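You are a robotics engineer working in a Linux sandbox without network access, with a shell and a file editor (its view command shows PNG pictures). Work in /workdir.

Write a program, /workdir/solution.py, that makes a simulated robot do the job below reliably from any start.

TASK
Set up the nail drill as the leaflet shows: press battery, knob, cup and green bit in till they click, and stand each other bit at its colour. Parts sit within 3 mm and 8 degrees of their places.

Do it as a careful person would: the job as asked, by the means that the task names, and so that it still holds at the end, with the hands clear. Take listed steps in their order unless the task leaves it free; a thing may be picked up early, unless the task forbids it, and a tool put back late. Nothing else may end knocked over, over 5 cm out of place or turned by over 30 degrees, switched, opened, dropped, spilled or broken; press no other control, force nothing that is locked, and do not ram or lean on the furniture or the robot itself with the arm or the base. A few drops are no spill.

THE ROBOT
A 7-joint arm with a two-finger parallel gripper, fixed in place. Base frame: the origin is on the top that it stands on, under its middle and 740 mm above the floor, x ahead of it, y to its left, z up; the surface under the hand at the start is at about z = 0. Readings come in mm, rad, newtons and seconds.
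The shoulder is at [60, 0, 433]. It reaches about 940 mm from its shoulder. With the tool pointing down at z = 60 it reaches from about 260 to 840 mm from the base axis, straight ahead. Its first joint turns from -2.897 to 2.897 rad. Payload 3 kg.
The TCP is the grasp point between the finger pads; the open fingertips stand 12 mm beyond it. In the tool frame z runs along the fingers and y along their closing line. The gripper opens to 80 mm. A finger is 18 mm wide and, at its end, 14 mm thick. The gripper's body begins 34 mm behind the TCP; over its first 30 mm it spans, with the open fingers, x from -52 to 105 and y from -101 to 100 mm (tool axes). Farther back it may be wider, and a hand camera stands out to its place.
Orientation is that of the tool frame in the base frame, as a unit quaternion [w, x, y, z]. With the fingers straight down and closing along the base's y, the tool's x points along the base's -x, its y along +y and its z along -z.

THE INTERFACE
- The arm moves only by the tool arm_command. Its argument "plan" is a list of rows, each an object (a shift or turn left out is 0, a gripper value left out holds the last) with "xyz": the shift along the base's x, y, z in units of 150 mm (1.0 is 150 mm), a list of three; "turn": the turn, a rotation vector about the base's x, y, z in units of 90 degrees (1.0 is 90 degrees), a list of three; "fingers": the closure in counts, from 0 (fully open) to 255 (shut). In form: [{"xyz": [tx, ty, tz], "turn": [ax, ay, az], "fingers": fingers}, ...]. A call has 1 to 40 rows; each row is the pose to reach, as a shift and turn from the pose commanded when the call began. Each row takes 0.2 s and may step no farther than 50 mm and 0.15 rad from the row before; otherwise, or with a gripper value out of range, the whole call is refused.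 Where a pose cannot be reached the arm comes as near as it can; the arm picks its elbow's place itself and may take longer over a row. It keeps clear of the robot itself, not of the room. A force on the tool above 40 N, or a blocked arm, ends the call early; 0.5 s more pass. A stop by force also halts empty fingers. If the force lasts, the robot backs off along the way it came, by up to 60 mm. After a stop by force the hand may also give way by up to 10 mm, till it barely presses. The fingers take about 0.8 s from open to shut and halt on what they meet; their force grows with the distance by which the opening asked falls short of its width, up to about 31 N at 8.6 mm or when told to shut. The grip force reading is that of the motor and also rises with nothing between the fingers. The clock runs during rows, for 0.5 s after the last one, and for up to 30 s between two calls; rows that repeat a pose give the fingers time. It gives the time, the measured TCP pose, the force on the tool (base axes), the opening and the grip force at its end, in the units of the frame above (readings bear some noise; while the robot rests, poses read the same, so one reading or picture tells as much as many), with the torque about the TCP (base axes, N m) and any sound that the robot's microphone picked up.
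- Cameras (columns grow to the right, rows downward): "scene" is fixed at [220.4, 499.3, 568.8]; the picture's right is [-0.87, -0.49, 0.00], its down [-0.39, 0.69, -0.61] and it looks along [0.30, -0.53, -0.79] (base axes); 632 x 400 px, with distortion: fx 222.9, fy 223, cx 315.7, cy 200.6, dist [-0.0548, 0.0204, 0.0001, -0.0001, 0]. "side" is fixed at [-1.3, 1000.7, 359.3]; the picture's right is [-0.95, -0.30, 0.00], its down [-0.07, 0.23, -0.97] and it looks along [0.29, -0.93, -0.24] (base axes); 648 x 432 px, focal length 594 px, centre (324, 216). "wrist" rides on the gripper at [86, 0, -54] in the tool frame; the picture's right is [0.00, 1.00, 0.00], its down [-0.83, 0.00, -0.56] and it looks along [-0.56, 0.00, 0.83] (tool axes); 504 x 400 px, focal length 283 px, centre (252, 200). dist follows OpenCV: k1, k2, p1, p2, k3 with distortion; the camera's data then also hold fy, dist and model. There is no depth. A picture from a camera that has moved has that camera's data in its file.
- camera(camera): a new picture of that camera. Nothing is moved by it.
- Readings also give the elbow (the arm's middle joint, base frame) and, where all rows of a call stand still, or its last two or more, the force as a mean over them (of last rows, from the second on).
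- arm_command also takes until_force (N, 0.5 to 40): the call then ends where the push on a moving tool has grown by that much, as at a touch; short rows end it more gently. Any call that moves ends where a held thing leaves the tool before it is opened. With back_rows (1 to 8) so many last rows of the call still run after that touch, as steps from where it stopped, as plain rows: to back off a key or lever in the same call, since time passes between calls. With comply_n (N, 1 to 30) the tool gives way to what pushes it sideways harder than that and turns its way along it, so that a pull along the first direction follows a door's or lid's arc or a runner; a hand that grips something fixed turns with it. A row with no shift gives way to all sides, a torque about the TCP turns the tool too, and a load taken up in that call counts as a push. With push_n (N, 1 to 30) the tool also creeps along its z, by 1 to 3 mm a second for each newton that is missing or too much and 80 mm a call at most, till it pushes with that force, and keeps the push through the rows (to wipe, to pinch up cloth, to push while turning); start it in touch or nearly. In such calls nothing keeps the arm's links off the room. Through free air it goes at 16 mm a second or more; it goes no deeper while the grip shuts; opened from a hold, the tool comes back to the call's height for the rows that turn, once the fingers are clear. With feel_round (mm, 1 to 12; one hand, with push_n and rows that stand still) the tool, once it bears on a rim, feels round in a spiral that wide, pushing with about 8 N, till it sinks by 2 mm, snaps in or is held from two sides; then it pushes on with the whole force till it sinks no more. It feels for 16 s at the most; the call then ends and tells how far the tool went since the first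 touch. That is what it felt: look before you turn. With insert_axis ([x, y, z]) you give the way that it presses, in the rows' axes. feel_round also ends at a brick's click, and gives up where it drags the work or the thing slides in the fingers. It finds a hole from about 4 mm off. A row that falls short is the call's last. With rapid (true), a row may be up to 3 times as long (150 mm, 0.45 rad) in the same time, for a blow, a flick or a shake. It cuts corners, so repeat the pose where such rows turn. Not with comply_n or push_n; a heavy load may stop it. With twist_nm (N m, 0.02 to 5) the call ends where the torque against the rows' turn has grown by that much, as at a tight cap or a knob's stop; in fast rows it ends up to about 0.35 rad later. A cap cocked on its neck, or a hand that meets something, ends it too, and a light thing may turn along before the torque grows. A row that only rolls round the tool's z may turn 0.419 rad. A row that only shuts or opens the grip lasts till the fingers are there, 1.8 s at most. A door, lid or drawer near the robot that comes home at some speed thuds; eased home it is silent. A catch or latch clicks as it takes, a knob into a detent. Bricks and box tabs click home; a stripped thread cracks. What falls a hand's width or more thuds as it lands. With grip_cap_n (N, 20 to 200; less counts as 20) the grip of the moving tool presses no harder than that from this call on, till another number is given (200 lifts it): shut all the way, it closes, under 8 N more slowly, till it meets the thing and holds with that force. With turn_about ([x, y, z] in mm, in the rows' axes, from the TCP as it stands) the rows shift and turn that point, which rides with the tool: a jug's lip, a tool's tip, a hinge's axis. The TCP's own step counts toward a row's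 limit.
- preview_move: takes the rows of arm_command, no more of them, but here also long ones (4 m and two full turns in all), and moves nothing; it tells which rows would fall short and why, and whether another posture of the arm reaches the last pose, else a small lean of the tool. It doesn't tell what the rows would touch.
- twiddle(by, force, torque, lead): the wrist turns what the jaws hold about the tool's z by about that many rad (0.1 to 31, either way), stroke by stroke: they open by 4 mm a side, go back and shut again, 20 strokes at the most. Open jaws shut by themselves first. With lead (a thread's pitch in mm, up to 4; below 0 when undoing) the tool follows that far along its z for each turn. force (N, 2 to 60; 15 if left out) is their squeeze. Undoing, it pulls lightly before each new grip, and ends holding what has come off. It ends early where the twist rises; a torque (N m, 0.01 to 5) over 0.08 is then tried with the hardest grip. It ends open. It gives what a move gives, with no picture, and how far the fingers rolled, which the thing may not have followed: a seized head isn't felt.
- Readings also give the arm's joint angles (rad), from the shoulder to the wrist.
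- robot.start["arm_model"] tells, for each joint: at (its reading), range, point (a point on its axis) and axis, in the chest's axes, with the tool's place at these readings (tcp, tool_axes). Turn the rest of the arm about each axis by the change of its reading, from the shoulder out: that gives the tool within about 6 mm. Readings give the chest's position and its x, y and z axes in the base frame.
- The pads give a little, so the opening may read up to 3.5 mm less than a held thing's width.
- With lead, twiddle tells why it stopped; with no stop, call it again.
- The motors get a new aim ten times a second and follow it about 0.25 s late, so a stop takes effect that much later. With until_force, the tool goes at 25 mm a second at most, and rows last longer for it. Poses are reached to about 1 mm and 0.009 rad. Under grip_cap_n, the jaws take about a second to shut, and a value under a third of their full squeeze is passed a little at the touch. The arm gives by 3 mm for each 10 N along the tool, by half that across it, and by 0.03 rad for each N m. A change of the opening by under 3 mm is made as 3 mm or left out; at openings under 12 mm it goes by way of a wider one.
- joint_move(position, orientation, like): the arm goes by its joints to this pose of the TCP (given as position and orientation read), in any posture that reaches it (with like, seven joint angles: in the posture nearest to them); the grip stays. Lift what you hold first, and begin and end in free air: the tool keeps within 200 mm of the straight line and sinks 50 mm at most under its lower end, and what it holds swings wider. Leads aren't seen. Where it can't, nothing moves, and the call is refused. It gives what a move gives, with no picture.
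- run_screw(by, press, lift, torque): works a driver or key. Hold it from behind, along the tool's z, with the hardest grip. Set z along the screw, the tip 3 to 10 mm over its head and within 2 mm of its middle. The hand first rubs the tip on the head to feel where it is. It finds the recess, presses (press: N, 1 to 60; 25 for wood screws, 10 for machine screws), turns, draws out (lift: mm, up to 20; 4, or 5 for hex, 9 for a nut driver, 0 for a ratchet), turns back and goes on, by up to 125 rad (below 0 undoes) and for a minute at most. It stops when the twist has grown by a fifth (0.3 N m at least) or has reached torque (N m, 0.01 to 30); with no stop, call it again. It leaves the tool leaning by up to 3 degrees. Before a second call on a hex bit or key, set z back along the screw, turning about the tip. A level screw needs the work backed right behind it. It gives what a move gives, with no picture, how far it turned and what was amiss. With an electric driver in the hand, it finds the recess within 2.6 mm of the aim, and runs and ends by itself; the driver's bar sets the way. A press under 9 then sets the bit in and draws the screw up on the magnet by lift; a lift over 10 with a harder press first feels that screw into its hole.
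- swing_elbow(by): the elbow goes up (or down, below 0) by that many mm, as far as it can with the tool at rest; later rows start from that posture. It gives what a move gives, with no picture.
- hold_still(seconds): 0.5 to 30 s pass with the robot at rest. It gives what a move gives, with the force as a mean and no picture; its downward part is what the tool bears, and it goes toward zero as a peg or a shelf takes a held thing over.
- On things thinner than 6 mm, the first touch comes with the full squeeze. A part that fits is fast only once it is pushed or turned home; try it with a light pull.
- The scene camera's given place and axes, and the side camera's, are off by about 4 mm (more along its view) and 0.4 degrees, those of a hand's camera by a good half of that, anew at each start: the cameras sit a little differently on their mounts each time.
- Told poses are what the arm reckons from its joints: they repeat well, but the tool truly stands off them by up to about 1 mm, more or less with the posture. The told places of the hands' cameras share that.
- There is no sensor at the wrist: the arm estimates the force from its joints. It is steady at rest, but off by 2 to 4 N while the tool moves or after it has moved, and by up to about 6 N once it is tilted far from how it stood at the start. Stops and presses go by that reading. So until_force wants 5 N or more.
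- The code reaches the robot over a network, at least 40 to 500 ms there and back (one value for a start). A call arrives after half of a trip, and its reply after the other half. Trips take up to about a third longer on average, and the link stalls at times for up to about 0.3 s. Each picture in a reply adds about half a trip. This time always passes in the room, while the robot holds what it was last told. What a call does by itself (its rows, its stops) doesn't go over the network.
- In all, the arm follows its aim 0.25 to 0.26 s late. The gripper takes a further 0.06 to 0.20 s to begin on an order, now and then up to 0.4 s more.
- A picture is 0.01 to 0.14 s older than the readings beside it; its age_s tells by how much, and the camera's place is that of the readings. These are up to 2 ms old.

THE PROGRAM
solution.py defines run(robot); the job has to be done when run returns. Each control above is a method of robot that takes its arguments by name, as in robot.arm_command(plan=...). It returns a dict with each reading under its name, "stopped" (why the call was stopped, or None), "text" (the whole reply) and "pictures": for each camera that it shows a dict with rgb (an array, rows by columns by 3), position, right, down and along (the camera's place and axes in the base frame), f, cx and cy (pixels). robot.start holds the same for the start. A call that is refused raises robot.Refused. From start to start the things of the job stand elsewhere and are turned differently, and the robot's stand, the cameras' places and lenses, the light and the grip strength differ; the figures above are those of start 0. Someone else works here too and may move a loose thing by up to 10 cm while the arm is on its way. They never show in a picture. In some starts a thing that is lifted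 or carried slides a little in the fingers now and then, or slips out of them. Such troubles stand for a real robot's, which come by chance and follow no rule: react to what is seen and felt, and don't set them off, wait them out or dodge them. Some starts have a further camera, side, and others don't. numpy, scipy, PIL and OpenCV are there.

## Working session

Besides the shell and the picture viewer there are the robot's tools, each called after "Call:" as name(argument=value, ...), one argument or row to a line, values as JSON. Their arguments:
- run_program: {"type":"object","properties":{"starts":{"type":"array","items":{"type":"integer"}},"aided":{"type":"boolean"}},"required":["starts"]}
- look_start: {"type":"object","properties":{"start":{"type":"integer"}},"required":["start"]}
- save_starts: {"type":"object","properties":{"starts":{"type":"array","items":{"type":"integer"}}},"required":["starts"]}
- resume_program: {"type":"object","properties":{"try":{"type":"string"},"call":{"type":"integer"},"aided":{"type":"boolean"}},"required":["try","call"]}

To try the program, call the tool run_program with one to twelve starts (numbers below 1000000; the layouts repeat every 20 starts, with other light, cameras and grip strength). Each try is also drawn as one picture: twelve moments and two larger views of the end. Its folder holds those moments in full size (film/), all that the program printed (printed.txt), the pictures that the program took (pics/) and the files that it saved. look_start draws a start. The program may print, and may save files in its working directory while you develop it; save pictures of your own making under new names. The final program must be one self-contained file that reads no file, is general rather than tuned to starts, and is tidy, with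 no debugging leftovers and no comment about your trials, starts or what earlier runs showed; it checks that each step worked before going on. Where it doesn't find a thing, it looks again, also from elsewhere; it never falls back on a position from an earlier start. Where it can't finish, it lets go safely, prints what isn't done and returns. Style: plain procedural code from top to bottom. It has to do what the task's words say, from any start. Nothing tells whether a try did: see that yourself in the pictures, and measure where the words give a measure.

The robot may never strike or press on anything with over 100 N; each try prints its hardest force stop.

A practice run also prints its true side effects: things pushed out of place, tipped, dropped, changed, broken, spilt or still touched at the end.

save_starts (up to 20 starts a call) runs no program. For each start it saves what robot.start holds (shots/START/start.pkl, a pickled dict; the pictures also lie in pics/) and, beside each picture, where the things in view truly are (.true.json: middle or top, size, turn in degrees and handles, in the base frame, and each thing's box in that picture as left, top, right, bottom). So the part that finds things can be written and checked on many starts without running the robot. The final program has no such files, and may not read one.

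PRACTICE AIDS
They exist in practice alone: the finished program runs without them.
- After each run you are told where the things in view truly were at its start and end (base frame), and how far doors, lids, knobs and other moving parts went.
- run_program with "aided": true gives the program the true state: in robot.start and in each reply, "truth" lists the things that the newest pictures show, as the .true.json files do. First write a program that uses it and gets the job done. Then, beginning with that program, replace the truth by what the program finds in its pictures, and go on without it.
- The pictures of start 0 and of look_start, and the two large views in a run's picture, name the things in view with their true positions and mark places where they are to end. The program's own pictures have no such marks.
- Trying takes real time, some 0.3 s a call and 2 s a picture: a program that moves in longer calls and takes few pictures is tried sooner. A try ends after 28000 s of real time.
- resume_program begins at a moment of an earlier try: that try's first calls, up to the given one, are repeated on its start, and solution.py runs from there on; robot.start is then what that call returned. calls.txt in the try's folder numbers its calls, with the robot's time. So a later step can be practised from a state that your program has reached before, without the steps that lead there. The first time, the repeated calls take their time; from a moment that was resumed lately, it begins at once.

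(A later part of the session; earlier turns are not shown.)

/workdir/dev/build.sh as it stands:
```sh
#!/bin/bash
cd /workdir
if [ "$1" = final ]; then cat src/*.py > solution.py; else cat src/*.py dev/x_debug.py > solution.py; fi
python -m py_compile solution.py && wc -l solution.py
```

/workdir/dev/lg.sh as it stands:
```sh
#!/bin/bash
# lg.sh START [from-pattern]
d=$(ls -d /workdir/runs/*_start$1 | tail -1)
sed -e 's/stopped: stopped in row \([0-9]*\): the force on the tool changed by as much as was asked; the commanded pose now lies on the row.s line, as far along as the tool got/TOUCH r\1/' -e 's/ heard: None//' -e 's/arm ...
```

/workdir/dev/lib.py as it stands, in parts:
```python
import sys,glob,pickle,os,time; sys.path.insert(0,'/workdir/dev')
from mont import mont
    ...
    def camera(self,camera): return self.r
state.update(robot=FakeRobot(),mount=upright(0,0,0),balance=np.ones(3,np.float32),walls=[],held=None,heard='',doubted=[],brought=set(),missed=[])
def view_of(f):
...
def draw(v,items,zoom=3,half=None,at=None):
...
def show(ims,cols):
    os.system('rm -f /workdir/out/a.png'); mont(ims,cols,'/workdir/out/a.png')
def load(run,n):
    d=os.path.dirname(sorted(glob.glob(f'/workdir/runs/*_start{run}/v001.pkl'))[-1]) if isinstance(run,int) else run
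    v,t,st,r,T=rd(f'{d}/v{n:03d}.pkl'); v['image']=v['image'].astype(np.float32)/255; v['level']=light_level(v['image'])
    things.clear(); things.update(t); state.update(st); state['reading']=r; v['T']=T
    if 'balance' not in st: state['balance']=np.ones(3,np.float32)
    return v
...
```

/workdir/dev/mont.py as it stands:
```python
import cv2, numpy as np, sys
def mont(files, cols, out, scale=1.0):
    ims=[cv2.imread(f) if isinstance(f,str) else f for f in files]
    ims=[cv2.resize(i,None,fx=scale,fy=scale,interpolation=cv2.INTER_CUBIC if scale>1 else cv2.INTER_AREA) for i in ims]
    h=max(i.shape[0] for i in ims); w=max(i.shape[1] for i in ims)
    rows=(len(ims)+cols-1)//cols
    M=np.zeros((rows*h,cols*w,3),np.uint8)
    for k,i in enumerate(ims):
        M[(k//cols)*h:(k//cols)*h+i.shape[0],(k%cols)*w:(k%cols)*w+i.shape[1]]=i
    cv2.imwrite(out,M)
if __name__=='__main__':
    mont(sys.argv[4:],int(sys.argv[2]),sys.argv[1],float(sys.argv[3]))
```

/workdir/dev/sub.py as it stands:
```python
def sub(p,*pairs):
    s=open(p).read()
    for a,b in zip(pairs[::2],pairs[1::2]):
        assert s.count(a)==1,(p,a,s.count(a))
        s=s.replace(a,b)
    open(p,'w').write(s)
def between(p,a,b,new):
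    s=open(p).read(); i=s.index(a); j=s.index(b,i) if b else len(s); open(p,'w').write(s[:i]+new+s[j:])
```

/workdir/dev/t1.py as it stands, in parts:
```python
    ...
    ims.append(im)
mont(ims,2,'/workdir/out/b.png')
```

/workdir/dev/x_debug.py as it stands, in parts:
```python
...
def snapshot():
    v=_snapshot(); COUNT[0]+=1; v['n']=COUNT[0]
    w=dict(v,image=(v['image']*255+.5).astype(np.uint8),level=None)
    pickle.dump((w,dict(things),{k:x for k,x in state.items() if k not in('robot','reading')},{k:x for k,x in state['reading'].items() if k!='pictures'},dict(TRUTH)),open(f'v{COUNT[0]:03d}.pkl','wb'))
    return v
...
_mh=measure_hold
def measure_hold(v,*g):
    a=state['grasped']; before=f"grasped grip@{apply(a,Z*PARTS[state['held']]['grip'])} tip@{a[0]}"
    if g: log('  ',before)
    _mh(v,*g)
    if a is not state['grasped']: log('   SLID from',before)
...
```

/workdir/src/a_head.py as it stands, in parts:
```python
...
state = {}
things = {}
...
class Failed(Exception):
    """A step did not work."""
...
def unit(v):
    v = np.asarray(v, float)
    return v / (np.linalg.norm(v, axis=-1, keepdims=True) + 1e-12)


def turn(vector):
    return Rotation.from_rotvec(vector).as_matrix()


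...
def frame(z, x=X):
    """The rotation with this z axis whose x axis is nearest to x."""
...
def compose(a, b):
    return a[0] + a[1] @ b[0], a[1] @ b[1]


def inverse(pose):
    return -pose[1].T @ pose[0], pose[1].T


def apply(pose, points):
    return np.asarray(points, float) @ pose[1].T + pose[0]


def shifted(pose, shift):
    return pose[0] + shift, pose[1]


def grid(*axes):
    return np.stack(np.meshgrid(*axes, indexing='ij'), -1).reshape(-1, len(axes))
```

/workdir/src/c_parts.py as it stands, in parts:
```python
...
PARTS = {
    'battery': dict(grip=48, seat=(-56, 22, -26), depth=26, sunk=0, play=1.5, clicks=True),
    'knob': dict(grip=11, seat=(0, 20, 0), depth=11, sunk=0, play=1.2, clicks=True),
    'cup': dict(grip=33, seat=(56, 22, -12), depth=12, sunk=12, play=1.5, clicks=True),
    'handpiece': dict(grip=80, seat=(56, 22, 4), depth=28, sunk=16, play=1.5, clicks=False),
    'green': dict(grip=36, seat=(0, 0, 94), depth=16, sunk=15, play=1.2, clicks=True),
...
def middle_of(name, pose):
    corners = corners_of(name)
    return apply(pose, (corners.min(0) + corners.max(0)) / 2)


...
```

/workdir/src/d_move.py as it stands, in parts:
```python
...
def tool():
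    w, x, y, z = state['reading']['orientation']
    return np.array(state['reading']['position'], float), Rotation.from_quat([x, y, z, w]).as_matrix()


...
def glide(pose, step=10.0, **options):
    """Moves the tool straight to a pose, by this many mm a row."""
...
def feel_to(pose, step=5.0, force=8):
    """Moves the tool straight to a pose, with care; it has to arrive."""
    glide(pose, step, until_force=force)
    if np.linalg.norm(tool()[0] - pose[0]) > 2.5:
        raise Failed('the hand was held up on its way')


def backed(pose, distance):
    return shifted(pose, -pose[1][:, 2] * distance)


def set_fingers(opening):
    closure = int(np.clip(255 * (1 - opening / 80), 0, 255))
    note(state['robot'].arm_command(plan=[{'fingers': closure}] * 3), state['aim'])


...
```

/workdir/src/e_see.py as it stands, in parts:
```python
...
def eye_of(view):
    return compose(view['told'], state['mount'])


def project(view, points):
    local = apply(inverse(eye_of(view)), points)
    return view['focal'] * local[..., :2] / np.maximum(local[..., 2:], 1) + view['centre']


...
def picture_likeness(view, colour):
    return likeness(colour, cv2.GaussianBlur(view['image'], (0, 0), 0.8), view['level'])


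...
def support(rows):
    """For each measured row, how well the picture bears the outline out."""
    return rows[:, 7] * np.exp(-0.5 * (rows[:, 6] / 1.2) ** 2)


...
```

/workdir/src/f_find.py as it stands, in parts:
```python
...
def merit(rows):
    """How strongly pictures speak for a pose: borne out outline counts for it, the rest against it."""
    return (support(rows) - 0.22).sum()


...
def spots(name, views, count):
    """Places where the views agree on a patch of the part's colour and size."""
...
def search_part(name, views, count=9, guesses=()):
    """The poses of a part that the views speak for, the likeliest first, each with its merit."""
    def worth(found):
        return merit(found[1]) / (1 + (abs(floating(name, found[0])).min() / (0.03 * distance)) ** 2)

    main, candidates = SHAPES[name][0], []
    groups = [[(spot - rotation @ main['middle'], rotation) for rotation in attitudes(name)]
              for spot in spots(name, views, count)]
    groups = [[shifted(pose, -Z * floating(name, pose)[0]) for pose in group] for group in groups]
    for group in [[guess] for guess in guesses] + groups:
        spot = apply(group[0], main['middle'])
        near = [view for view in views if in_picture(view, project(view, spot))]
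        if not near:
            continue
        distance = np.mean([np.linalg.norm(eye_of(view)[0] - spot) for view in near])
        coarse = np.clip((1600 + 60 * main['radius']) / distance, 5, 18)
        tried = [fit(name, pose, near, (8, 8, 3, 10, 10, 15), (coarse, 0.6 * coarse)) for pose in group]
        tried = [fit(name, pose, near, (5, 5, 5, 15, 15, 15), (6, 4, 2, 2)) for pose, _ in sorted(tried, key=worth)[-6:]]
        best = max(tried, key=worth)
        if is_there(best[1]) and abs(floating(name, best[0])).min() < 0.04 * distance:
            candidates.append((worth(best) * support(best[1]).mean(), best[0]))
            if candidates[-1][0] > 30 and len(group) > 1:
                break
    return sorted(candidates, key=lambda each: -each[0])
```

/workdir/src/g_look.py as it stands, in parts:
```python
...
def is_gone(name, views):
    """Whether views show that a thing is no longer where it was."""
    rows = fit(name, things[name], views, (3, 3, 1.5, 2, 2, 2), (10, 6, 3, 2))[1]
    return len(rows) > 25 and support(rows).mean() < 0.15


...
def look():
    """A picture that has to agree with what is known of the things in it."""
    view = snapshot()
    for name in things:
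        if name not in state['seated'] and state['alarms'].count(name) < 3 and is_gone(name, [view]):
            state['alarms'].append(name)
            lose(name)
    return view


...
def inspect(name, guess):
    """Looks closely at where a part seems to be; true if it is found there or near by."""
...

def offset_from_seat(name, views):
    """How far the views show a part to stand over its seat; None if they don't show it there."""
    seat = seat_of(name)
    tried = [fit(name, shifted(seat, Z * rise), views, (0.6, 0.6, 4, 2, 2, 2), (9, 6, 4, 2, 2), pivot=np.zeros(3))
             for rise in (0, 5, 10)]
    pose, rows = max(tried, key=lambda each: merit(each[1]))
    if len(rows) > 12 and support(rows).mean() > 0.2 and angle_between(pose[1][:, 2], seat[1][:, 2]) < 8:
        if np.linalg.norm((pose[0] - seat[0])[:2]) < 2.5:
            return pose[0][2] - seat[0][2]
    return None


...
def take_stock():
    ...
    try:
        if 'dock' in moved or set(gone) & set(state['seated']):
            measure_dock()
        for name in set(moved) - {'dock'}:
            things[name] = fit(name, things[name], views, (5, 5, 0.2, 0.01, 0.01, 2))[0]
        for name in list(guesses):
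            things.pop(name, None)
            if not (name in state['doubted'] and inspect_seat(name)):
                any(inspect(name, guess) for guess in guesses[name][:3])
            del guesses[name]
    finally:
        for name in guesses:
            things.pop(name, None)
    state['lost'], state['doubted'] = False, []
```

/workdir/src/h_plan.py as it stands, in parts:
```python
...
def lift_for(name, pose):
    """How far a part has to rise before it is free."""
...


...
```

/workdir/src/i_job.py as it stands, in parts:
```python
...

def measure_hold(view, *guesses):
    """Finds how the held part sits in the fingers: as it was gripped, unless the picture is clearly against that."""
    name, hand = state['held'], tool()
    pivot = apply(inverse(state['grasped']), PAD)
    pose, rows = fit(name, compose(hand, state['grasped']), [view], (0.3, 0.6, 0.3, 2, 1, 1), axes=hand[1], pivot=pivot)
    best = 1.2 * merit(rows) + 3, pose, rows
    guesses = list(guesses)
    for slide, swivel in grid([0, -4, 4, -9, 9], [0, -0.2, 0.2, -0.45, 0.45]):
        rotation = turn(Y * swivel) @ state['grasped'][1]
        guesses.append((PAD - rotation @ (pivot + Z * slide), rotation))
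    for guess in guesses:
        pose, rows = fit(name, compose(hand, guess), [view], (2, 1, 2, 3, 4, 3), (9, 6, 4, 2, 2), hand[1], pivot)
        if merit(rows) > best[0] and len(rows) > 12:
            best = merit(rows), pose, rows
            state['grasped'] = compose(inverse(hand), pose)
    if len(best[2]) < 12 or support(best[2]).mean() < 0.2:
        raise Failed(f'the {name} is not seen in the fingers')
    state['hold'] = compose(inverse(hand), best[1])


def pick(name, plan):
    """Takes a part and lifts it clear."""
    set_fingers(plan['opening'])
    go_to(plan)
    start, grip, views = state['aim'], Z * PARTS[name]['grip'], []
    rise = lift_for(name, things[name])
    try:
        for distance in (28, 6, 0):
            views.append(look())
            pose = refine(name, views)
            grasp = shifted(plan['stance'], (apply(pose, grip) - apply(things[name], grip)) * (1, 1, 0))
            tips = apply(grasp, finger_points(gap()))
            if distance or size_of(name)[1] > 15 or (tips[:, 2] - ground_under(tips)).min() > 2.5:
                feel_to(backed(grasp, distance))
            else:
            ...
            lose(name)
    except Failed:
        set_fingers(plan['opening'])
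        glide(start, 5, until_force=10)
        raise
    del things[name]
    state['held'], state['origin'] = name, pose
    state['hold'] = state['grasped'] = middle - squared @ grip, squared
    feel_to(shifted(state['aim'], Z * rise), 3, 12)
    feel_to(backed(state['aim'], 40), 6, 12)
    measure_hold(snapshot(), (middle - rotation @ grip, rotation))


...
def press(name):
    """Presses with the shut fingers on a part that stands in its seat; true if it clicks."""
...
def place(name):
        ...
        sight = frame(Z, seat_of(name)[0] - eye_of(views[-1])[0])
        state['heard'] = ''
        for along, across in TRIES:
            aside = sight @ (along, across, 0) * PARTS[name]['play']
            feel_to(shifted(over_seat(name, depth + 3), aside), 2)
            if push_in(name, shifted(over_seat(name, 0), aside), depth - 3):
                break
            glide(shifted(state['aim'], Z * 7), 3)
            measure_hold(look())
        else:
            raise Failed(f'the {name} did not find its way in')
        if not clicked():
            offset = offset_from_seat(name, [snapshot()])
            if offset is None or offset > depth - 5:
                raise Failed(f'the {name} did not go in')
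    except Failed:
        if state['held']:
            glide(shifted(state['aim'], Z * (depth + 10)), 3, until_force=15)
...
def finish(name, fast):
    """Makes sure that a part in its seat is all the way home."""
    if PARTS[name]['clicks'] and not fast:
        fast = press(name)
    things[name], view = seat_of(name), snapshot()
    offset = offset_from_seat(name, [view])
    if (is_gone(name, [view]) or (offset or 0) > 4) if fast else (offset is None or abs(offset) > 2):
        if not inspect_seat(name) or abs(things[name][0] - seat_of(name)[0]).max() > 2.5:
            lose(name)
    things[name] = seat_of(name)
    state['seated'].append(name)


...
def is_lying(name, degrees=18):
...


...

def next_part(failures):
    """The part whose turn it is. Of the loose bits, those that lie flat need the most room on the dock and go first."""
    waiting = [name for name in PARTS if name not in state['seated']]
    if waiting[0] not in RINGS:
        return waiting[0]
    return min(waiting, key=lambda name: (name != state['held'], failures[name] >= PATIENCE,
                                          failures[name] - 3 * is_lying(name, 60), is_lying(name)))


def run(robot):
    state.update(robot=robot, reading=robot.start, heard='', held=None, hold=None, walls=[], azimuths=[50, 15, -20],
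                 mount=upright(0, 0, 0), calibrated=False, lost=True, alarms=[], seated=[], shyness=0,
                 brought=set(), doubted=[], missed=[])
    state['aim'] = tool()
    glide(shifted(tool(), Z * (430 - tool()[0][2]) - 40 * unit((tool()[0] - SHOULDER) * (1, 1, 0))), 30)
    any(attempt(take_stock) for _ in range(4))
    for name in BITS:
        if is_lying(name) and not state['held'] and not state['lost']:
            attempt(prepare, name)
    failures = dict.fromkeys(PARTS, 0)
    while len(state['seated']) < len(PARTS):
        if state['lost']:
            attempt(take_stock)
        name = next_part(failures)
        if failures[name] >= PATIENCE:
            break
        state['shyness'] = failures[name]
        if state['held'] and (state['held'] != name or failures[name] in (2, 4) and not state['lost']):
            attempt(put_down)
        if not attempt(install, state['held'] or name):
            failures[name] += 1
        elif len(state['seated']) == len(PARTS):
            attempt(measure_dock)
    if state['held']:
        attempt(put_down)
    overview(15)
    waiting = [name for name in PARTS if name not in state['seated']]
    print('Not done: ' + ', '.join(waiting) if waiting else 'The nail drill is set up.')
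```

```bash
cd /workdir && cat > /tmp/e3.py <<'E'
import sys; sys.path.insert(0,'/workdir/dev')
from sub import *
between('src/i_job.py','def measure_hold','def pick','''def measure_hold(view, *guesses, trust=1.0):
    """Finds how the held part sits in the fingers: as it was gripped, unless the picture is clearly against that."""
    name, hand = state['held'], tool()
    pivot = apply(inverse(state['grasped']), PAD)
    pose, rows = fit(name, compose(hand, state['grasped']), [view], (0.3, 0.6, 0.3, 2, 1, 1), axes=hand[1], pivot=pivot)
    best = merit(rows) + trust * (0.3 * max(merit(rows), 0) + 5), pose, rows
    starts = [(guess, pivot, 1.5) for guess in guesses]
    for slide, swivel in grid([0, -4, 4, -9, 9], [0, -0.2, 0.2, -0.45, 0.45]):
        rotation = turn(Y * swivel) @ state['grasped'][1]
        starts.append(((PAD - rotation @ (pivot + Z * slide), rotation), pivot + Z * slide, 0.25))
    for start, point, across in starts:
        axes = hand[1] @ frame(start[1][:, 2], np.cross(Y, start[1][:, 2]))
        pose, rows = fit(name, compose(hand, start), [view], (across, 1, 2, 3, 4, 3), (9, 6, 4, 2, 2), axes, point)
        if merit(rows) > best[0] and len(rows) > 12:
            best = merit(rows), pose, rows
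            state['grasped'] = compose(inverse(hand), pose)
    if len(best[2]) < 12 or support(best[2]).mean() < 0.2:
        raise Failed(f'the {name} is not seen in the fingers')
    state['hold'] = compose(inverse(hand), best[1])


''')
sub('src/i_job.py',"            measure_hold(look())\n","            measure_hold(look(), trust=0.4)\n",
"    measure_hold(snapshot(), (middle - rotation @ grip, rotation))","    measure_hold(snapshot(), (middle - rotation @ grip, rotation), state['hold'], trust=0.6 if lay else 1)")
sub('dev/x_debug.py',"def measure_hold(v,*g):","def measure_hold(v,*g,**k):","    _mh(v,*g)","    _mh(v,*g,**k)")
E
python /tmp/e3.py; dev/lg.sh 264 "^20[0-9]s" | grep -v "plan_pick.*False\|refine dock" | cut -c1-165 | head -56; cd dev; cat > t24.py <<'E'
from lib import *
ims=[]
for n in range(44,93):
    v=load(264,n); T=v['T'].get('battery'); c=np.array(T['centre'],float)
    u=project(v,c); d=np.linalg.norm(eye_of(v)[0]-c)
    if 10<u[0]<494 and 10<u[1]<390 and d<230:
        p=v['held'].get('battery') or things.get('battery')
        im=draw(v,[('battery',p)] if p else [],2,80,c); cv2.putText(im,f"{n} {T['tilt']}",(4,20),0,.7,(0,0,255),2); ims.append(im)
show(ims[:24],6)
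E
python t24.py
```

```text
201s call 97 stopped: stopped in row 7: the held thing left the tool; the commanded pose is now the measured one F [-0.8, -0.2, -2.0] at [190.2, 453.4, 119.4] gap 0.
203s pick battery RAISED Failed('the battery slipped out of the fingers') v 32 call 97
217s survey v37 c108 [50, 15, -20, -55, 85]
236s inspect battery v39 c113 cpu5 (False, array([309.8, 130.4, 34.8]))
247s inspect battery v41 c119 cpu5 (False, array([316.5, 130. , 41.2]))
264s inspect battery v43 c126 cpu6 (False, array([526.7, -78.3, 14.7]))
264s take_stock v43 c126 cpu28 
278s survey v48 c137 [50, 15, -20, -55, 85]
300s inspect battery v50 c143 cpu6 (False, array([363.4, 117.7, 10.1]))
300s take_stock v50 c143 cpu17 
317s survey v55 c155 [50, 15, -20, -55, 85]
338s inspect battery v57 c161 cpu4 (True, 'err [0.3 -0.1 -1.1] tilt 90:90')
338s take_stock v57 c161 cpu16 
338s plan_pick battery v57 c161 cost 13.3 slant 45 skew 0 at [169.4 417.8 36.5] open 49 q [1.4 0.9 -0. 1.8 -0.1 1.3 -0.1] goal [288.5 228.8 13.3]
338s plan_pick battery v57 c161 cpu4 cost 6.1 slant -60 skew 0 at [169.4 417. 36.6] open 49 q [1.4 0.7 -0. 2.1 -0.1 0.9 -3.3] goal [478.4 -252.3 -0.3]
374s refine battery v58 c168 [166.3 368.4 27.7] err [0.3 1.2 -3. ] tilt 89:90
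376s refine battery v59 c170 [166.6 366.4 28.5] err [0.3 -0.8 -1.8] tilt 89:90
382s pick battery RAISED Failed('the dock is not where it was') v 60 call 174
382s prepare battery RAISED Failed('the dock is not where it was') v 60 call 174
403s survey v65 c188 cpu4 [50, 15, -20, -55, 85]
414s measure_dock v67 c193 [0.4 -0.6 -1.5] err [0.7 -0.3 -0.9] tilt 0:0
414s take_stock v67 c193 cpu9 
414s plan_pick battery v67 c193 cost 14.2 slant 53 skew 0 at [169.4 417.4 36.7] open 49 q [1.4 0.7 -0. 1.9 -0.1 1.1 -0.1] goal [288.5 228.8 13.1]
414s plan_pick battery v67 c193 cpu5 cost 5.0 slant 45 skew 0 at [169.4 417.8 36.5] open 49 q [1.4 0.9 -0. 1.8 -0.1 1.3 -0.1] goal [521.7 -178.7 -0.3]
446s refine battery v68 c198 [166. 366.2 28.2] err [-0.3 -1. -2.4] tilt 89:90
452s pick battery RAISED Failed('the knob is not where it was') v 69 call 202
452s prepare battery RAISED Failed('the knob is not where it was') v 69 call 202
467s survey v74 c213 [50, 15, -20, -55, 85]
482s inspect knob v76 c219 cpu5 (True, 'err [0.8 -0.2 -1.1] tilt 0:0')
482s take_stock v76 c219 cpu9 
482s plan_pick battery v76 c219 cost 14.4 slant 45 skew 0 at [169.4 417.8 36.5] open 44 q [1.4 0.9 -0. 1.8 -0.1 1.3 -0.1] goal [288.5 228.8 13.1]
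482s plan_pick battery v76 c219 cost 7.5 slant -68 skew -0 at [169.4 416.5 36.2] open 49 q [1.4 0.6 -0. 2.2 -0.1 0.7 -3.3] goal [540. -234. -0.3]
516s refine battery v77 c226 [165.9 367.1 26.3] err [-0.2 -0.2 -2.3] tilt 85:90
519s refine battery v78 c228 [165.4 366.8 26.6] err [-0.3 -0.5 -2.6] tilt 86:90
520s refine battery v79 c230 [165.4 366.6 27.1] err [-0.3 -0.7 -2.6] tilt 87:90
527s grasped grip@[1.2 0. 7.1] tip@[-42.4 -0. 27.3]
527s measure_hold v80 c235 grip@[-0.8 -0.1 10.1] tip@[-39.9 0.1 37.9] slant -54.7 side -0.2 gap 34.7 err [0.8 -2.5 -7.4] tilt 77:90
527s SLID from grasped grip@[1.2 0. 7.1] tip@[-42.4 -0. 27.3]
527s pick battery v80 c235 
543s call 242 TOUCH r12 F [0.5, 1.6, 0.3] at [532.6, -235.7, 51.9] gap 34.7
562s inspect battery v82 c251 cpu5 (True, 'err [0.2 -1.2 -0.8] tilt 0:180')
562s put_down v82 c251 cpu7 
562s plan_pick battery v82 c251 cost 1.7 slant 8 skew 0 at [527. -235.6 51.3] open 35 q [-0.3 0.6 -0.1 2.3 -0.2 0.2 1.2] goal [288.5 228.8 13.1]
562s prepare battery v82 c251 cpu33 
572s refine battery v83 c256 [527.2 -237.1 -1.8] err [0.2 -2.1 -1.9] tilt 0:180
574s refine battery v84 c258 [527.1 -236.8 -1.2] err [0.1 -1.7 -1.3] tilt 0:180
576s refine battery v85 c260 [527.1 -236.6 -0.9] err [0. -1.5 -1.1] tilt 0:180
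582s grasped grip@[0.5 0. 4. ] tip@[6.6 -0. 51.6]
582s measure_hold v86 c265 grip@[0.4 0.1 4. ] tip@[6. 0.1 51.7] slant 6.7 side 0.0 gap 20.7 err [0.1 -1.9 -1.7] tilt 1:180
582s pick battery v86 c265 
596s measure_hold v87 c270 grip@[0.5 0.3 4.1] tip@[6.7 0.3 51.7] slant 7.4 side 0.0 gap 20.7 err [0.1 -0.7 -1.5] tilt 1:179
599s measure_hold v88 c272 grip@[0.5 0.5 4. ] tip@[6.8 0.5 51.6] slant 7.5 side 0.1 gap 20.7 err [0.4 -0.1 -1. ] tilt 0:180
601s measure_hold v89 c274 grip@[0.5 0.2 4.3] tip@[6.5 0. 51.9] slant 7.1 side 0.3 gap 20.7 err [-0. 0.2 -1.4] tilt 0:180
604s call 277 TOUCH r4 F [1.1, -0.1, 0.1] at [289.3, 229.1, 90.2] gap 20.7
640s push_in battery v89 c312 True left [0.1 -0.1 -0.1] F [-3.3, -0.8, 32.0] 
640s offset_from_seat battery v90 c313 -0.18556999788363449 err [-0.2 -0.1 -1.4] tilt 0:180
```

View /workdir/out/a.png

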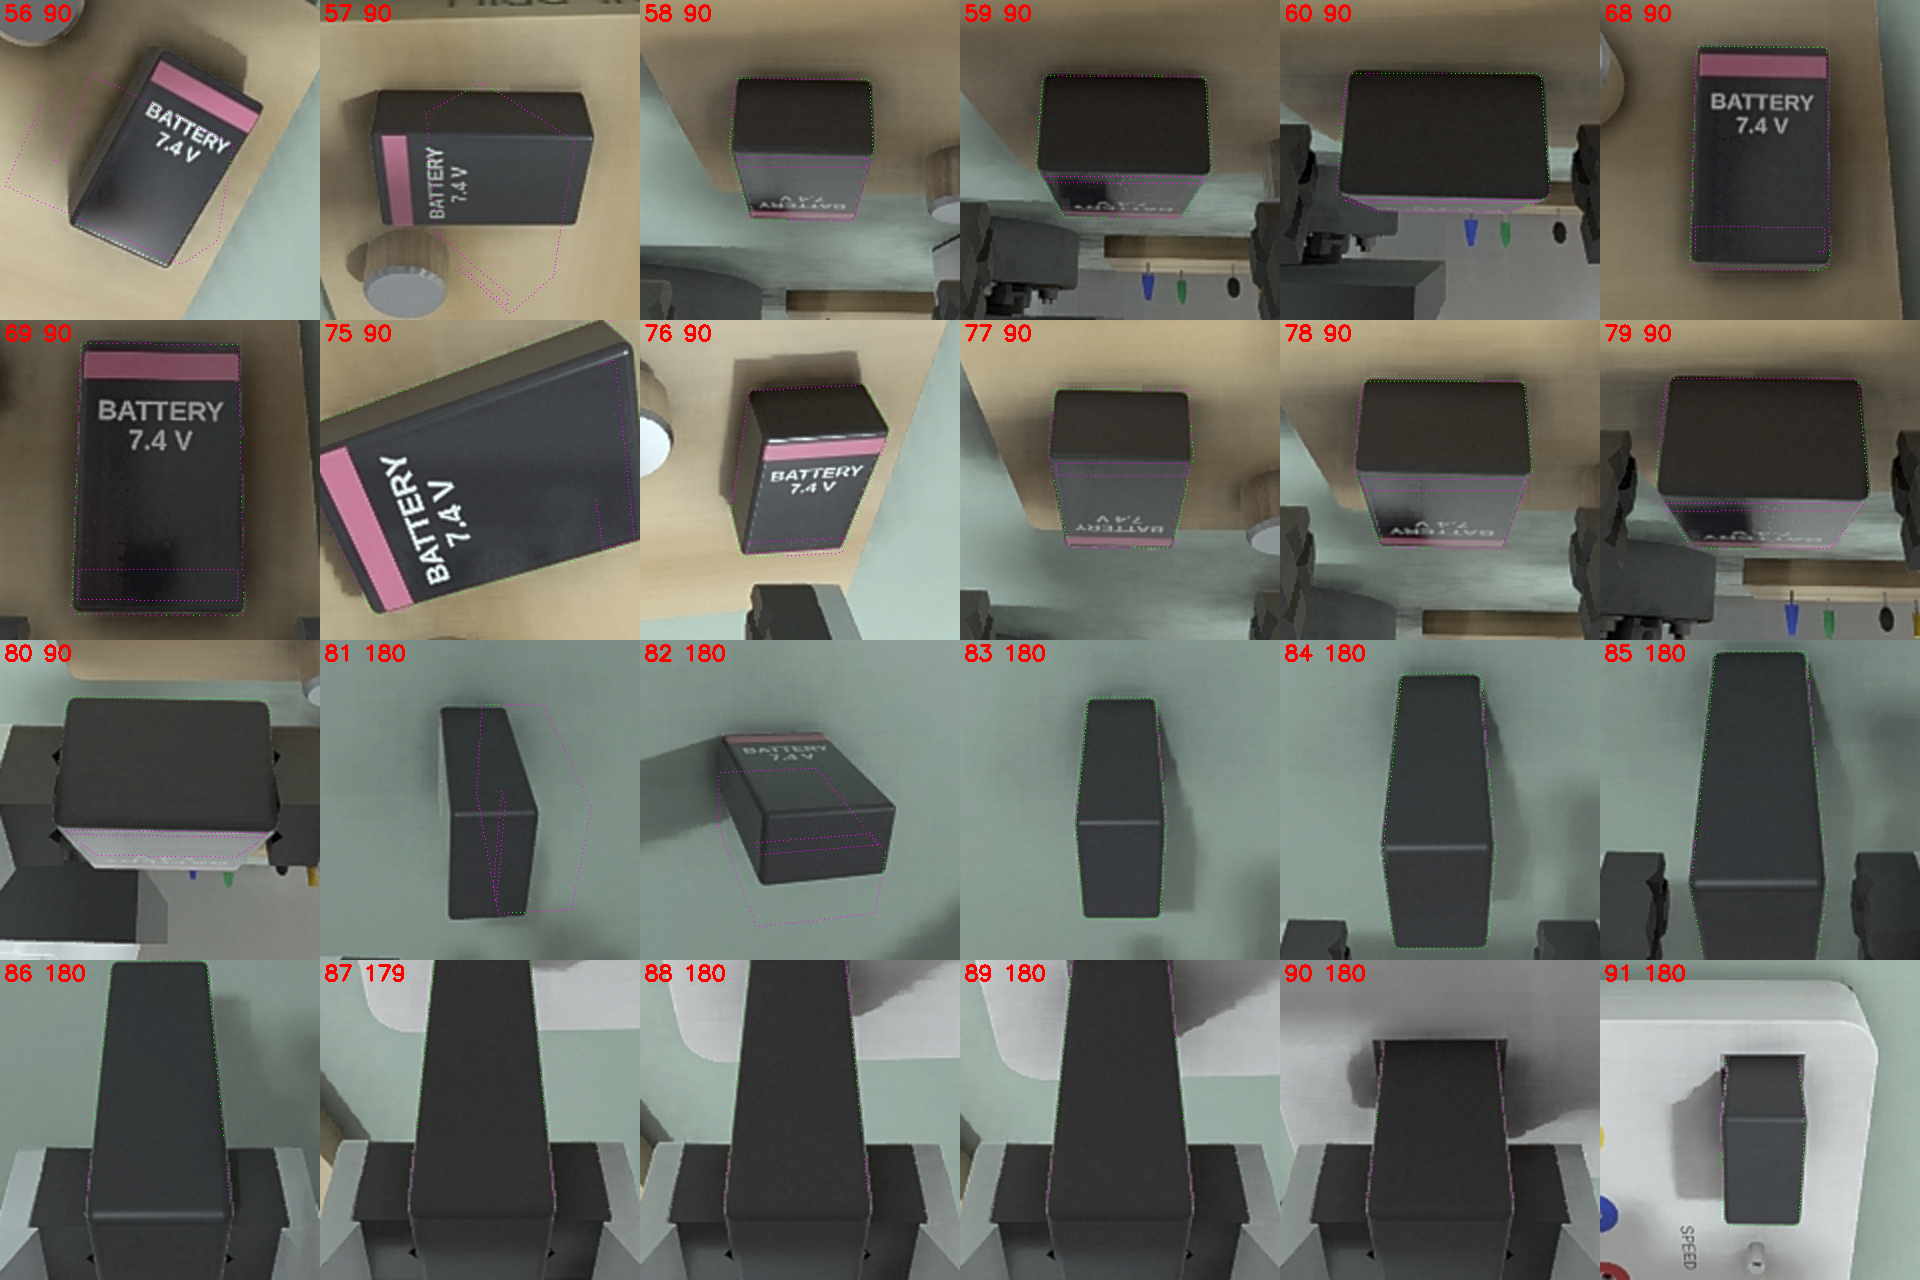

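```bash
cd /workdir && dev/lg.sh 264 "^640s" | head -8 | cut -c1-170; cd dev; cat > t28.py <<'E'
from lib import *
ims=[]
for s in (264,262,271,263):
  k=0
  for n in range(7,45):
    v=load(s,n); T=v['T'].get('battery')
    if not T or T['tilt']>5 or v['held']: continue
    c=np.array(T['centre'],float); u=project(v,c); d=np.linalg.norm(eye_of(v)[0]-c)
    if 30<u[0]<474 and 30<u[1]<370 and d<200 and k<3:
        im=draw(v,[],2,80,c); cv2.putText(im,f"{s} {n}",(4,20),0,.7,(0,0,255),2); ims.append(im); k+=1
mont(ims,6,'/workdir/out/b.png')
E
python t28.py
```

```text
640s push_in battery v89 c312 True left [0.1 -0.1 -0.1] F [-3.3, -0.8, 32.0] 
640s offset_from_seat battery v90 c313 -0.18556999788363449 err [-0.2 -0.1 -1.4] tilt 0:180
654s call 321 TOUCH r21 F [0.7, 0.3, 0.4] at [289.0, 229.5, 84.5] gap 0.0
669s push_in battery v90 c331 True left [0.4 0.7 2.4] F [-3.0, -0.6, 33.7] 
672s press battery v90 c332 
672s offset_from_seat battery v91 c333 -0.810528613064367 err [-0.2 -0.1 -1.4] tilt 0:180
672s place battery v91 c333 cpu7 
672s plan_pick knob v91 c333 cpu5 cost 6.6 slant -0 skew 0 at [222.8 367.8 33.8] open 44 q [1.2 0.5 -0. 2.6 0. 0.1 -3. ] goal [342.3 212. 38.7]
```

```bash
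cd /workdir && cat > /tmp/e4.py <<'E'
import sys; sys.path.insert(0,'/workdir/dev')
from sub import *
sub('src/f_find.py',"""        tried = [fit(name, pose, near, (5, 5, 5, 15, 15, 15), (6, 4, 2, 2)) for pose, _ in sorted(tried, key=worth)[-6:]]
        best = max(tried, key=worth)
""","""        poses = [pose for pose, _ in sorted(tried, key=worth)[-6:]]
        best = max((fit(name, pose, near, (5, 5, 5, 15, 15, 15), (6, 4, 2, 2)) for pose in poses), key=worth)
        if name == 'battery':
            upended = compose(best[0], (2 * main['middle'], turn(X * np.pi)))
            best = max(best, fit(name, upended, near, (2, 2, 2, 3, 3, 3), (3, 2, 2)), key=worth)
""")
sub('src/i_job.py',"state['hold'], trust=0.6 if lay else 1)","state['hold'], trust=0.6 if lay else 1)",
"    start, grip, views = state['aim'], Z * PARTS[name]['grip'], []\n    rise = lift_for(name, things[name])\n",
"    start, grip, views = state['aim'], Z * PARTS[name]['grip'], []\n    rise, lay = lift_for(name, things[name]), is_lying(name)\n")
E
python /tmp/e4.py; cd dev; cat > t28.py <<'E'
from lib import *
np.set_printoptions(precision=0)
for ns in (range(33,38),range(44,49),range(51,56)):
    V=[load(264,n) for n in ns]; things.pop('battery',None)
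    print(V[-1]['T']['battery']['centre'],[s for s in spots('battery',V,9)])
    for m,p in search_part('battery',V): print('   ',round(m,1),middle_of('battery',p),p[1][:,2]*10)
V=[load(264,n) for n in (56,57)]; g=things['battery']
for m,p in search_part('battery',V,2,[g]): print('   ',round(m,1),middle_of('battery',p),p[1][:,2]*10)
V=[load(264,n) for n in (81,82)]; g=things['battery']
for m,p in search_part('battery',V,2,[g]): print('   ',round(m,1),middle_of('battery',p),p[1][:,2]*10)
V=[load(264,n) for n in range(33,38)]
ims=[]
for v in V:
    c=np.array(V[-1]['T']['battery']['centre'],float); u=project(v,c)
    if 0<u[0]<504 and 0<u[1]<400:
        ims.append(draw(v,[],4,50,c)); L=picture_likeness(v,'black'); o=u.round().astype(int)-50
        ims.append(cv2.resize(cv2.warpAffine(np.dstack([L]*3),np.float32([[1,0,-o[0]],[0,1,-o[1]]]),(100,100)),None,fx=4,fy=4).__mul__(255).astype(np.uint8))
show(ims,4)
E
python t28.py; cat > t29.py <<'E'
from lib import *
import re
for d in sorted(glob.glob('/workdir/runs/02[12]*')+glob.glob('/workdir/runs/018*')):
    if not os.path.exists(d+'/log.txt'): continue
    seen=set()
    for l in open(d+'/log.txt'):
        m=re.search(r"(pick|place) (\w+) RAISED Failed\('the (.*) is not where it was'\) v (\d+)",l)
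        if m and m[4] not in seen:
            seen.add(m[4]); v=load(d,int(m[4])); name=m[3]
            if name not in things: continue
            rows=fit(name,things[name],[v],(3,3,1.5,2,2,2),(10,6,3,2))[1]
            if not len(rows): continue
            c=rows[:,:3].mean(0)-eye_of(v)[0]; T=v['T'].get(name)
            print(d[-12:],m[4],m[2],'->',name,'rows',len(rows),f"sup {support(rows).mean():.2f} dist {np.linalg.norm(c):.0f} elev {np.degrees(np.arcsin(-unit(c)[2])):.0f}", 'moved',np.round(np.linalg.norm((middle_of(name,things[name])-T['centre'])[:2])) if T and name!='leaflet' else '')
E
python t29.py
```

```text
[168.0, 396.0, 31.0] [array([288., 229.,  40.]), array([276., 140.,  25.]), array([384., 110.,  19.]), array([343., 121.,  25.]), array([342., 324.,  16.]), array([512., -59.,  61.]), array([173., 371.,  19.]), array([ 161., -183.,   10.]), array([432., 172.,  31.])]
    14.9 [281. 139.  33.] [10. -3. -1.]
    7.7 [345. 123.  45.] [-10.   2.  -1.]
    6.6 [505. -60.  14.] [-8.  6. -0.]
[168.0, 396.0, 31.0] [array([289., 229.,  40.]), array([275., 140.,  19.]), array([394., 108.,  25.]), array([340., 121.,  10.]), array([343., 326.,  13.]), array([531., -64.,  73.]), array([ 219., -414.,   34.]), array([ 162., -182.,   19.]), array([175., 370.,  19.])]
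    3.9 [391. 110.  12.] [10. -3.  1.]
[168.0, 396.0, 31.0] [array([287., 229.,  40.]), array([271., 141.,  25.]), array([384., 110.,  19.]), array([170., 409.,  31.]), array([338., 122.,   7.]), array([504., -59.,  37.]), array([340., 325.,  13.]), array([ 690., -109.,    7.]), array([ 161., -182.,   10.])]
    9.4 [179. 400.  37.] [10. -0. -0.]
    4.7 [ 165. -184.   33.] [10.  0. -0.]
    97.3 [168. 396.  29.] [ -0. -10.  -0.]
    64.0 [ 527. -236.   28.] [  0.  -0. -10.]
    62.8 [ 527. -236.   27.] [  0.  -0. -10.]
018_start230 54 knob -> knob rows 212 sup 0.00 dist 144 elev 54 moved 75.0
021_start250 96 red -> red rows 58 sup 0.90 dist 152 elev 43 moved 5.0
022_start260 62 cup -> second board rows 34 sup 0.08 dist 431 elev 4 moved 
022_start260 71 cup -> second board rows 34 sup 0.14 dist 430 elev 4 moved 
022_start263 37 knob -> knob rows 203 sup 0.02 dist 150 elev 53 moved 52.0
022_start264 60 battery -> dock rows 57 sup 0.09 dist 409 elev 1 moved 1.0
022_start264 69 battery -> knob rows 272 sup 0.13 dist 139 elev 63 moved 12.0
022_start272 48 cup -> handpiece rows 82 sup 0.15 dist 200 elev -7 moved 1.0
022_start272 58 cup -> handpiece rows 82 sup 0.14 dist 197 elev -7 moved 1.0
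022_start275 89 red -> dock rows 32 sup 0.07 dist 254 elev 26 moved 1.0
022_start275 110 yellow -> red rows 41 sup 0.00 dist 120 elev 75 moved 11.0
022_start275 119 red -> yellow rows 68 sup 0.00 dist 158 elev 51 moved 13.0
022_start275 149 blue -> blue rows 76 sup 0.96 dist 123 elev 30 moved 10.0
022_start275 158 yellow -> yellow rows 51 sup 0.93 dist 146 elev 54 moved 4.0
022_start278 35 black -> dock rows 206 sup 0.03 dist 187 elev 31 moved 82.0
022_start278 104 blue -> leaflet rows 34 sup 0.07 dist 567 elev -18 moved 
022_start278 110 blue -> leaflet rows 35 sup 0.07 dist 564 elev -18 moved 
022_start278 122 blue -> leaflet rows 30 sup 0.14 dist 515 elev -18 moved 
```

View /workdir/out/a.png

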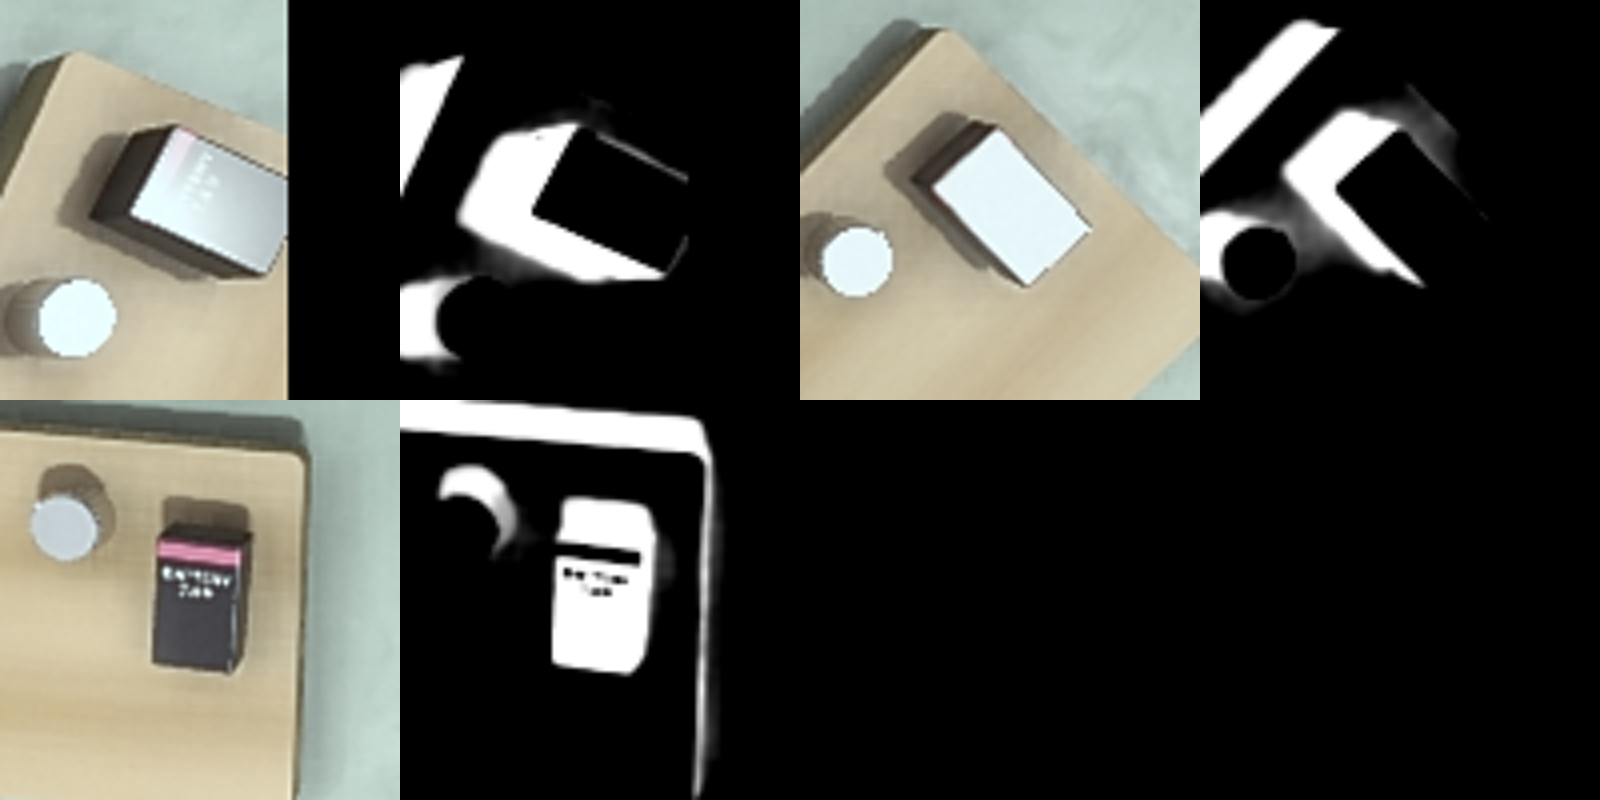

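```bash
cd /workdir && cat > /tmp/e5.py <<'E'
import sys; sys.path.insert(0,'/workdir/dev')
from sub import *
sub('src/g_look.py',"""    return len(rows) > 25 and support(rows).mean() < 0.15
""","""    return len(rows) > (25 if name in PARTS else 45) and support(rows).mean() < 0.15
""",
"""    for name in things:
        if name not in state['seated'] and state['alarms'].count(name) < 3 and is_gone(name, [view]):
""","""    for name in things:
        below = unit(middle_of(name, things[name]) - eye_of(view)[0])[2] < -0.2
        if below and name not in state['seated'] and state['alarms'].count(name) < 3 and is_gone(name, [view]):
""",
"""def offset_from_seat(""",'''def track_down(name, guesses, views):
    """Looks closely at a part's likely places; then, as glare may spoil some views, at what single views suggest."""
    if not any(inspect(name, guess) for guess in guesses[:3]):
        found = sorted((each for view in views for each in search_part(name, [view], 4)), key=lambda each: -each[0])
        fresh = [pose for _, pose in found if all(np.linalg.norm(middle_of(name, pose) - middle_of(name, guess)) > 30
                                                  for guess in guesses[:3])]
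        any(inspect(name, guess) for guess in fresh[:2])


def offset_from_seat(''',
"                any(inspect(name, guess) for guess in guesses[name][:3])\n","                track_down(name, guesses[name], views)\n")
sub('src/i_job.py',"""    feel_to(shifted(state['aim'], Z * rise), 3, 12)
    feel_to(backed(state['aim'], 40), 6, 12)
""","""    grasp = state['aim']
    try:
        feel_to(shifted(grasp, Z * rise), 3, 12)
    except Failed:
        state['failures'][name] += 2
        state['held'], state['lost'] = None, True
        set_fingers(plan['opening'])
        glide(backed(state['aim'], 40), 5, until_force=10)
        raise Failed(f'the {name} did not come away') from None
    feel_to(backed(state['aim'], 40), 6, 12)
""")
sub('src/i_job.py',"""    grasp = state['aim']
    try:
        feel_to(shifted(grasp, Z * rise), 3, 12)""","""    try:
        feel_to(shifted(state['aim'], Z * rise), 3, 12)""",
"def next_part(failures):","def next_part():",
"    waiting = [name for name in PARTS if name not in state['seated']]\n    if waiting[0]","    waiting, failures = [name for name in PARTS if name not in state['seated']], state['failures']\n    if waiting[0]",
"    failures = dict.fromkeys(PARTS, 0)\n    while","    while",
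"next_part(failures)\n","next_part()\n",
"def run(robot):\n","def run(robot):\n    failures = dict.fromkeys(PARTS, 0)\n",
"missed=[])","missed=[], failures=failures)",
"""        fast = press(name)
""","""        fast = press(name)
        if not fast:
            print(f'No click was heard from the {name}.')
""")
E
python /tmp/e5.py; cd dev; cat > t28.py <<'E'
from lib import *
np.set_printoptions(precision=0)
for ns in (range(33,38),range(44,49)):
    V=[load(264,n) for n in ns]; things.pop('battery',None); t=time.time()
    for m,p in sorted((e for v in V for e in search_part('battery',[v],4)),key=lambda e:-e[0])[:6]: print('   ',round(m,1),middle_of('battery',p),p[1][:,2]*10)
    print(time.time()-t)
E
python t28.py; cd ..; dev/build.sh
```

```text
    30.7 [168. 395.  29.] [ -1. -10.   0.]
    18.0 [369. 117.  56.] [-10.   3.   0.]
    12.6 [276. 143.  56.] [10. -3.  1.]
    7.9 [299. 224.  56.] [-10.   3.   0.]
    6.2 [277. 136.  27.] [  1.   0. -10.]
    6.1 [279. 227.  55.] [10. -3. -1.]
7.812447547912598
    23.4 [163. 396.  47.] [  3.  -1. -10.]
    21.6 [262. 148.  55.] [-10.   3.   0.]
    14.4 [286. 229.  62.] [  2.  -0. -10.]
    8.0 [278. 226.  55.] [10. -3. -0.]
    6.7 [275. 134.  29.] [  1.   0. -10.]
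    6.2 [278. 138.  28.] [  1.  -0. -10.]
7.860104560852051
1750 solution.py
```

```bash
cd /workdir; ls; wc -l src/*.py; cat dev/build.sh; cat dev/brief.sh; cat dev/lg.sh; python -c "import ast;ast.parse(open('solution.py').read())"
```

```text
__pycache__
dev
out
pics
runs
shots
solution.py
src
start0
   72 src/a_head.py
  174 src/b_arm.py
  120 src/c_parts.py
  148 src/d_move.py
  224 src/e_see.py
  199 src/f_find.py
  220 src/g_look.py
  212 src/h_plan.py
  302 src/i_job.py
 1671 total
#!/bin/bash
cd /workdir
if [ "$1" = final ]; then cat src/*.py > solution.py; else cat src/*.py dev/x_debug.py > solution.py; fi
python -m py_compile solution.py && wc -l solution.py
#!/bin/bash
for s in "$@"; do echo "== $s"; /workdir/dev/lg.sh $s | grep "RAISED\|SHORT\|SLID\|drag\|put_down\|press\|push_in .* False\|(False\|stopped: [^N]\|heard: [^s]" | cut -c1-170; done
#!/bin/bash
# lg.sh START [from-pattern]
d=$(ls -d /workdir/runs/*_start$1 | tail -1)
sed -e 's/stopped: stopped in row \([0-9]*\): the force on the tool changed by as much as was asked; the commanded pose now lies on the row.s line, as far along as the tool got/TOUCH r\1/' -e 's/ heard: None//' -e 's/arm_command //' -e 's/ cpu[0-3] / /' -e 's/  */ /g' -e 's/\[ /[/g' $d/log.txt | grep -v "plan_pick .* True$" | uniq | awk "/${2:-.}/{f=1} f" | cut -c1-190
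```

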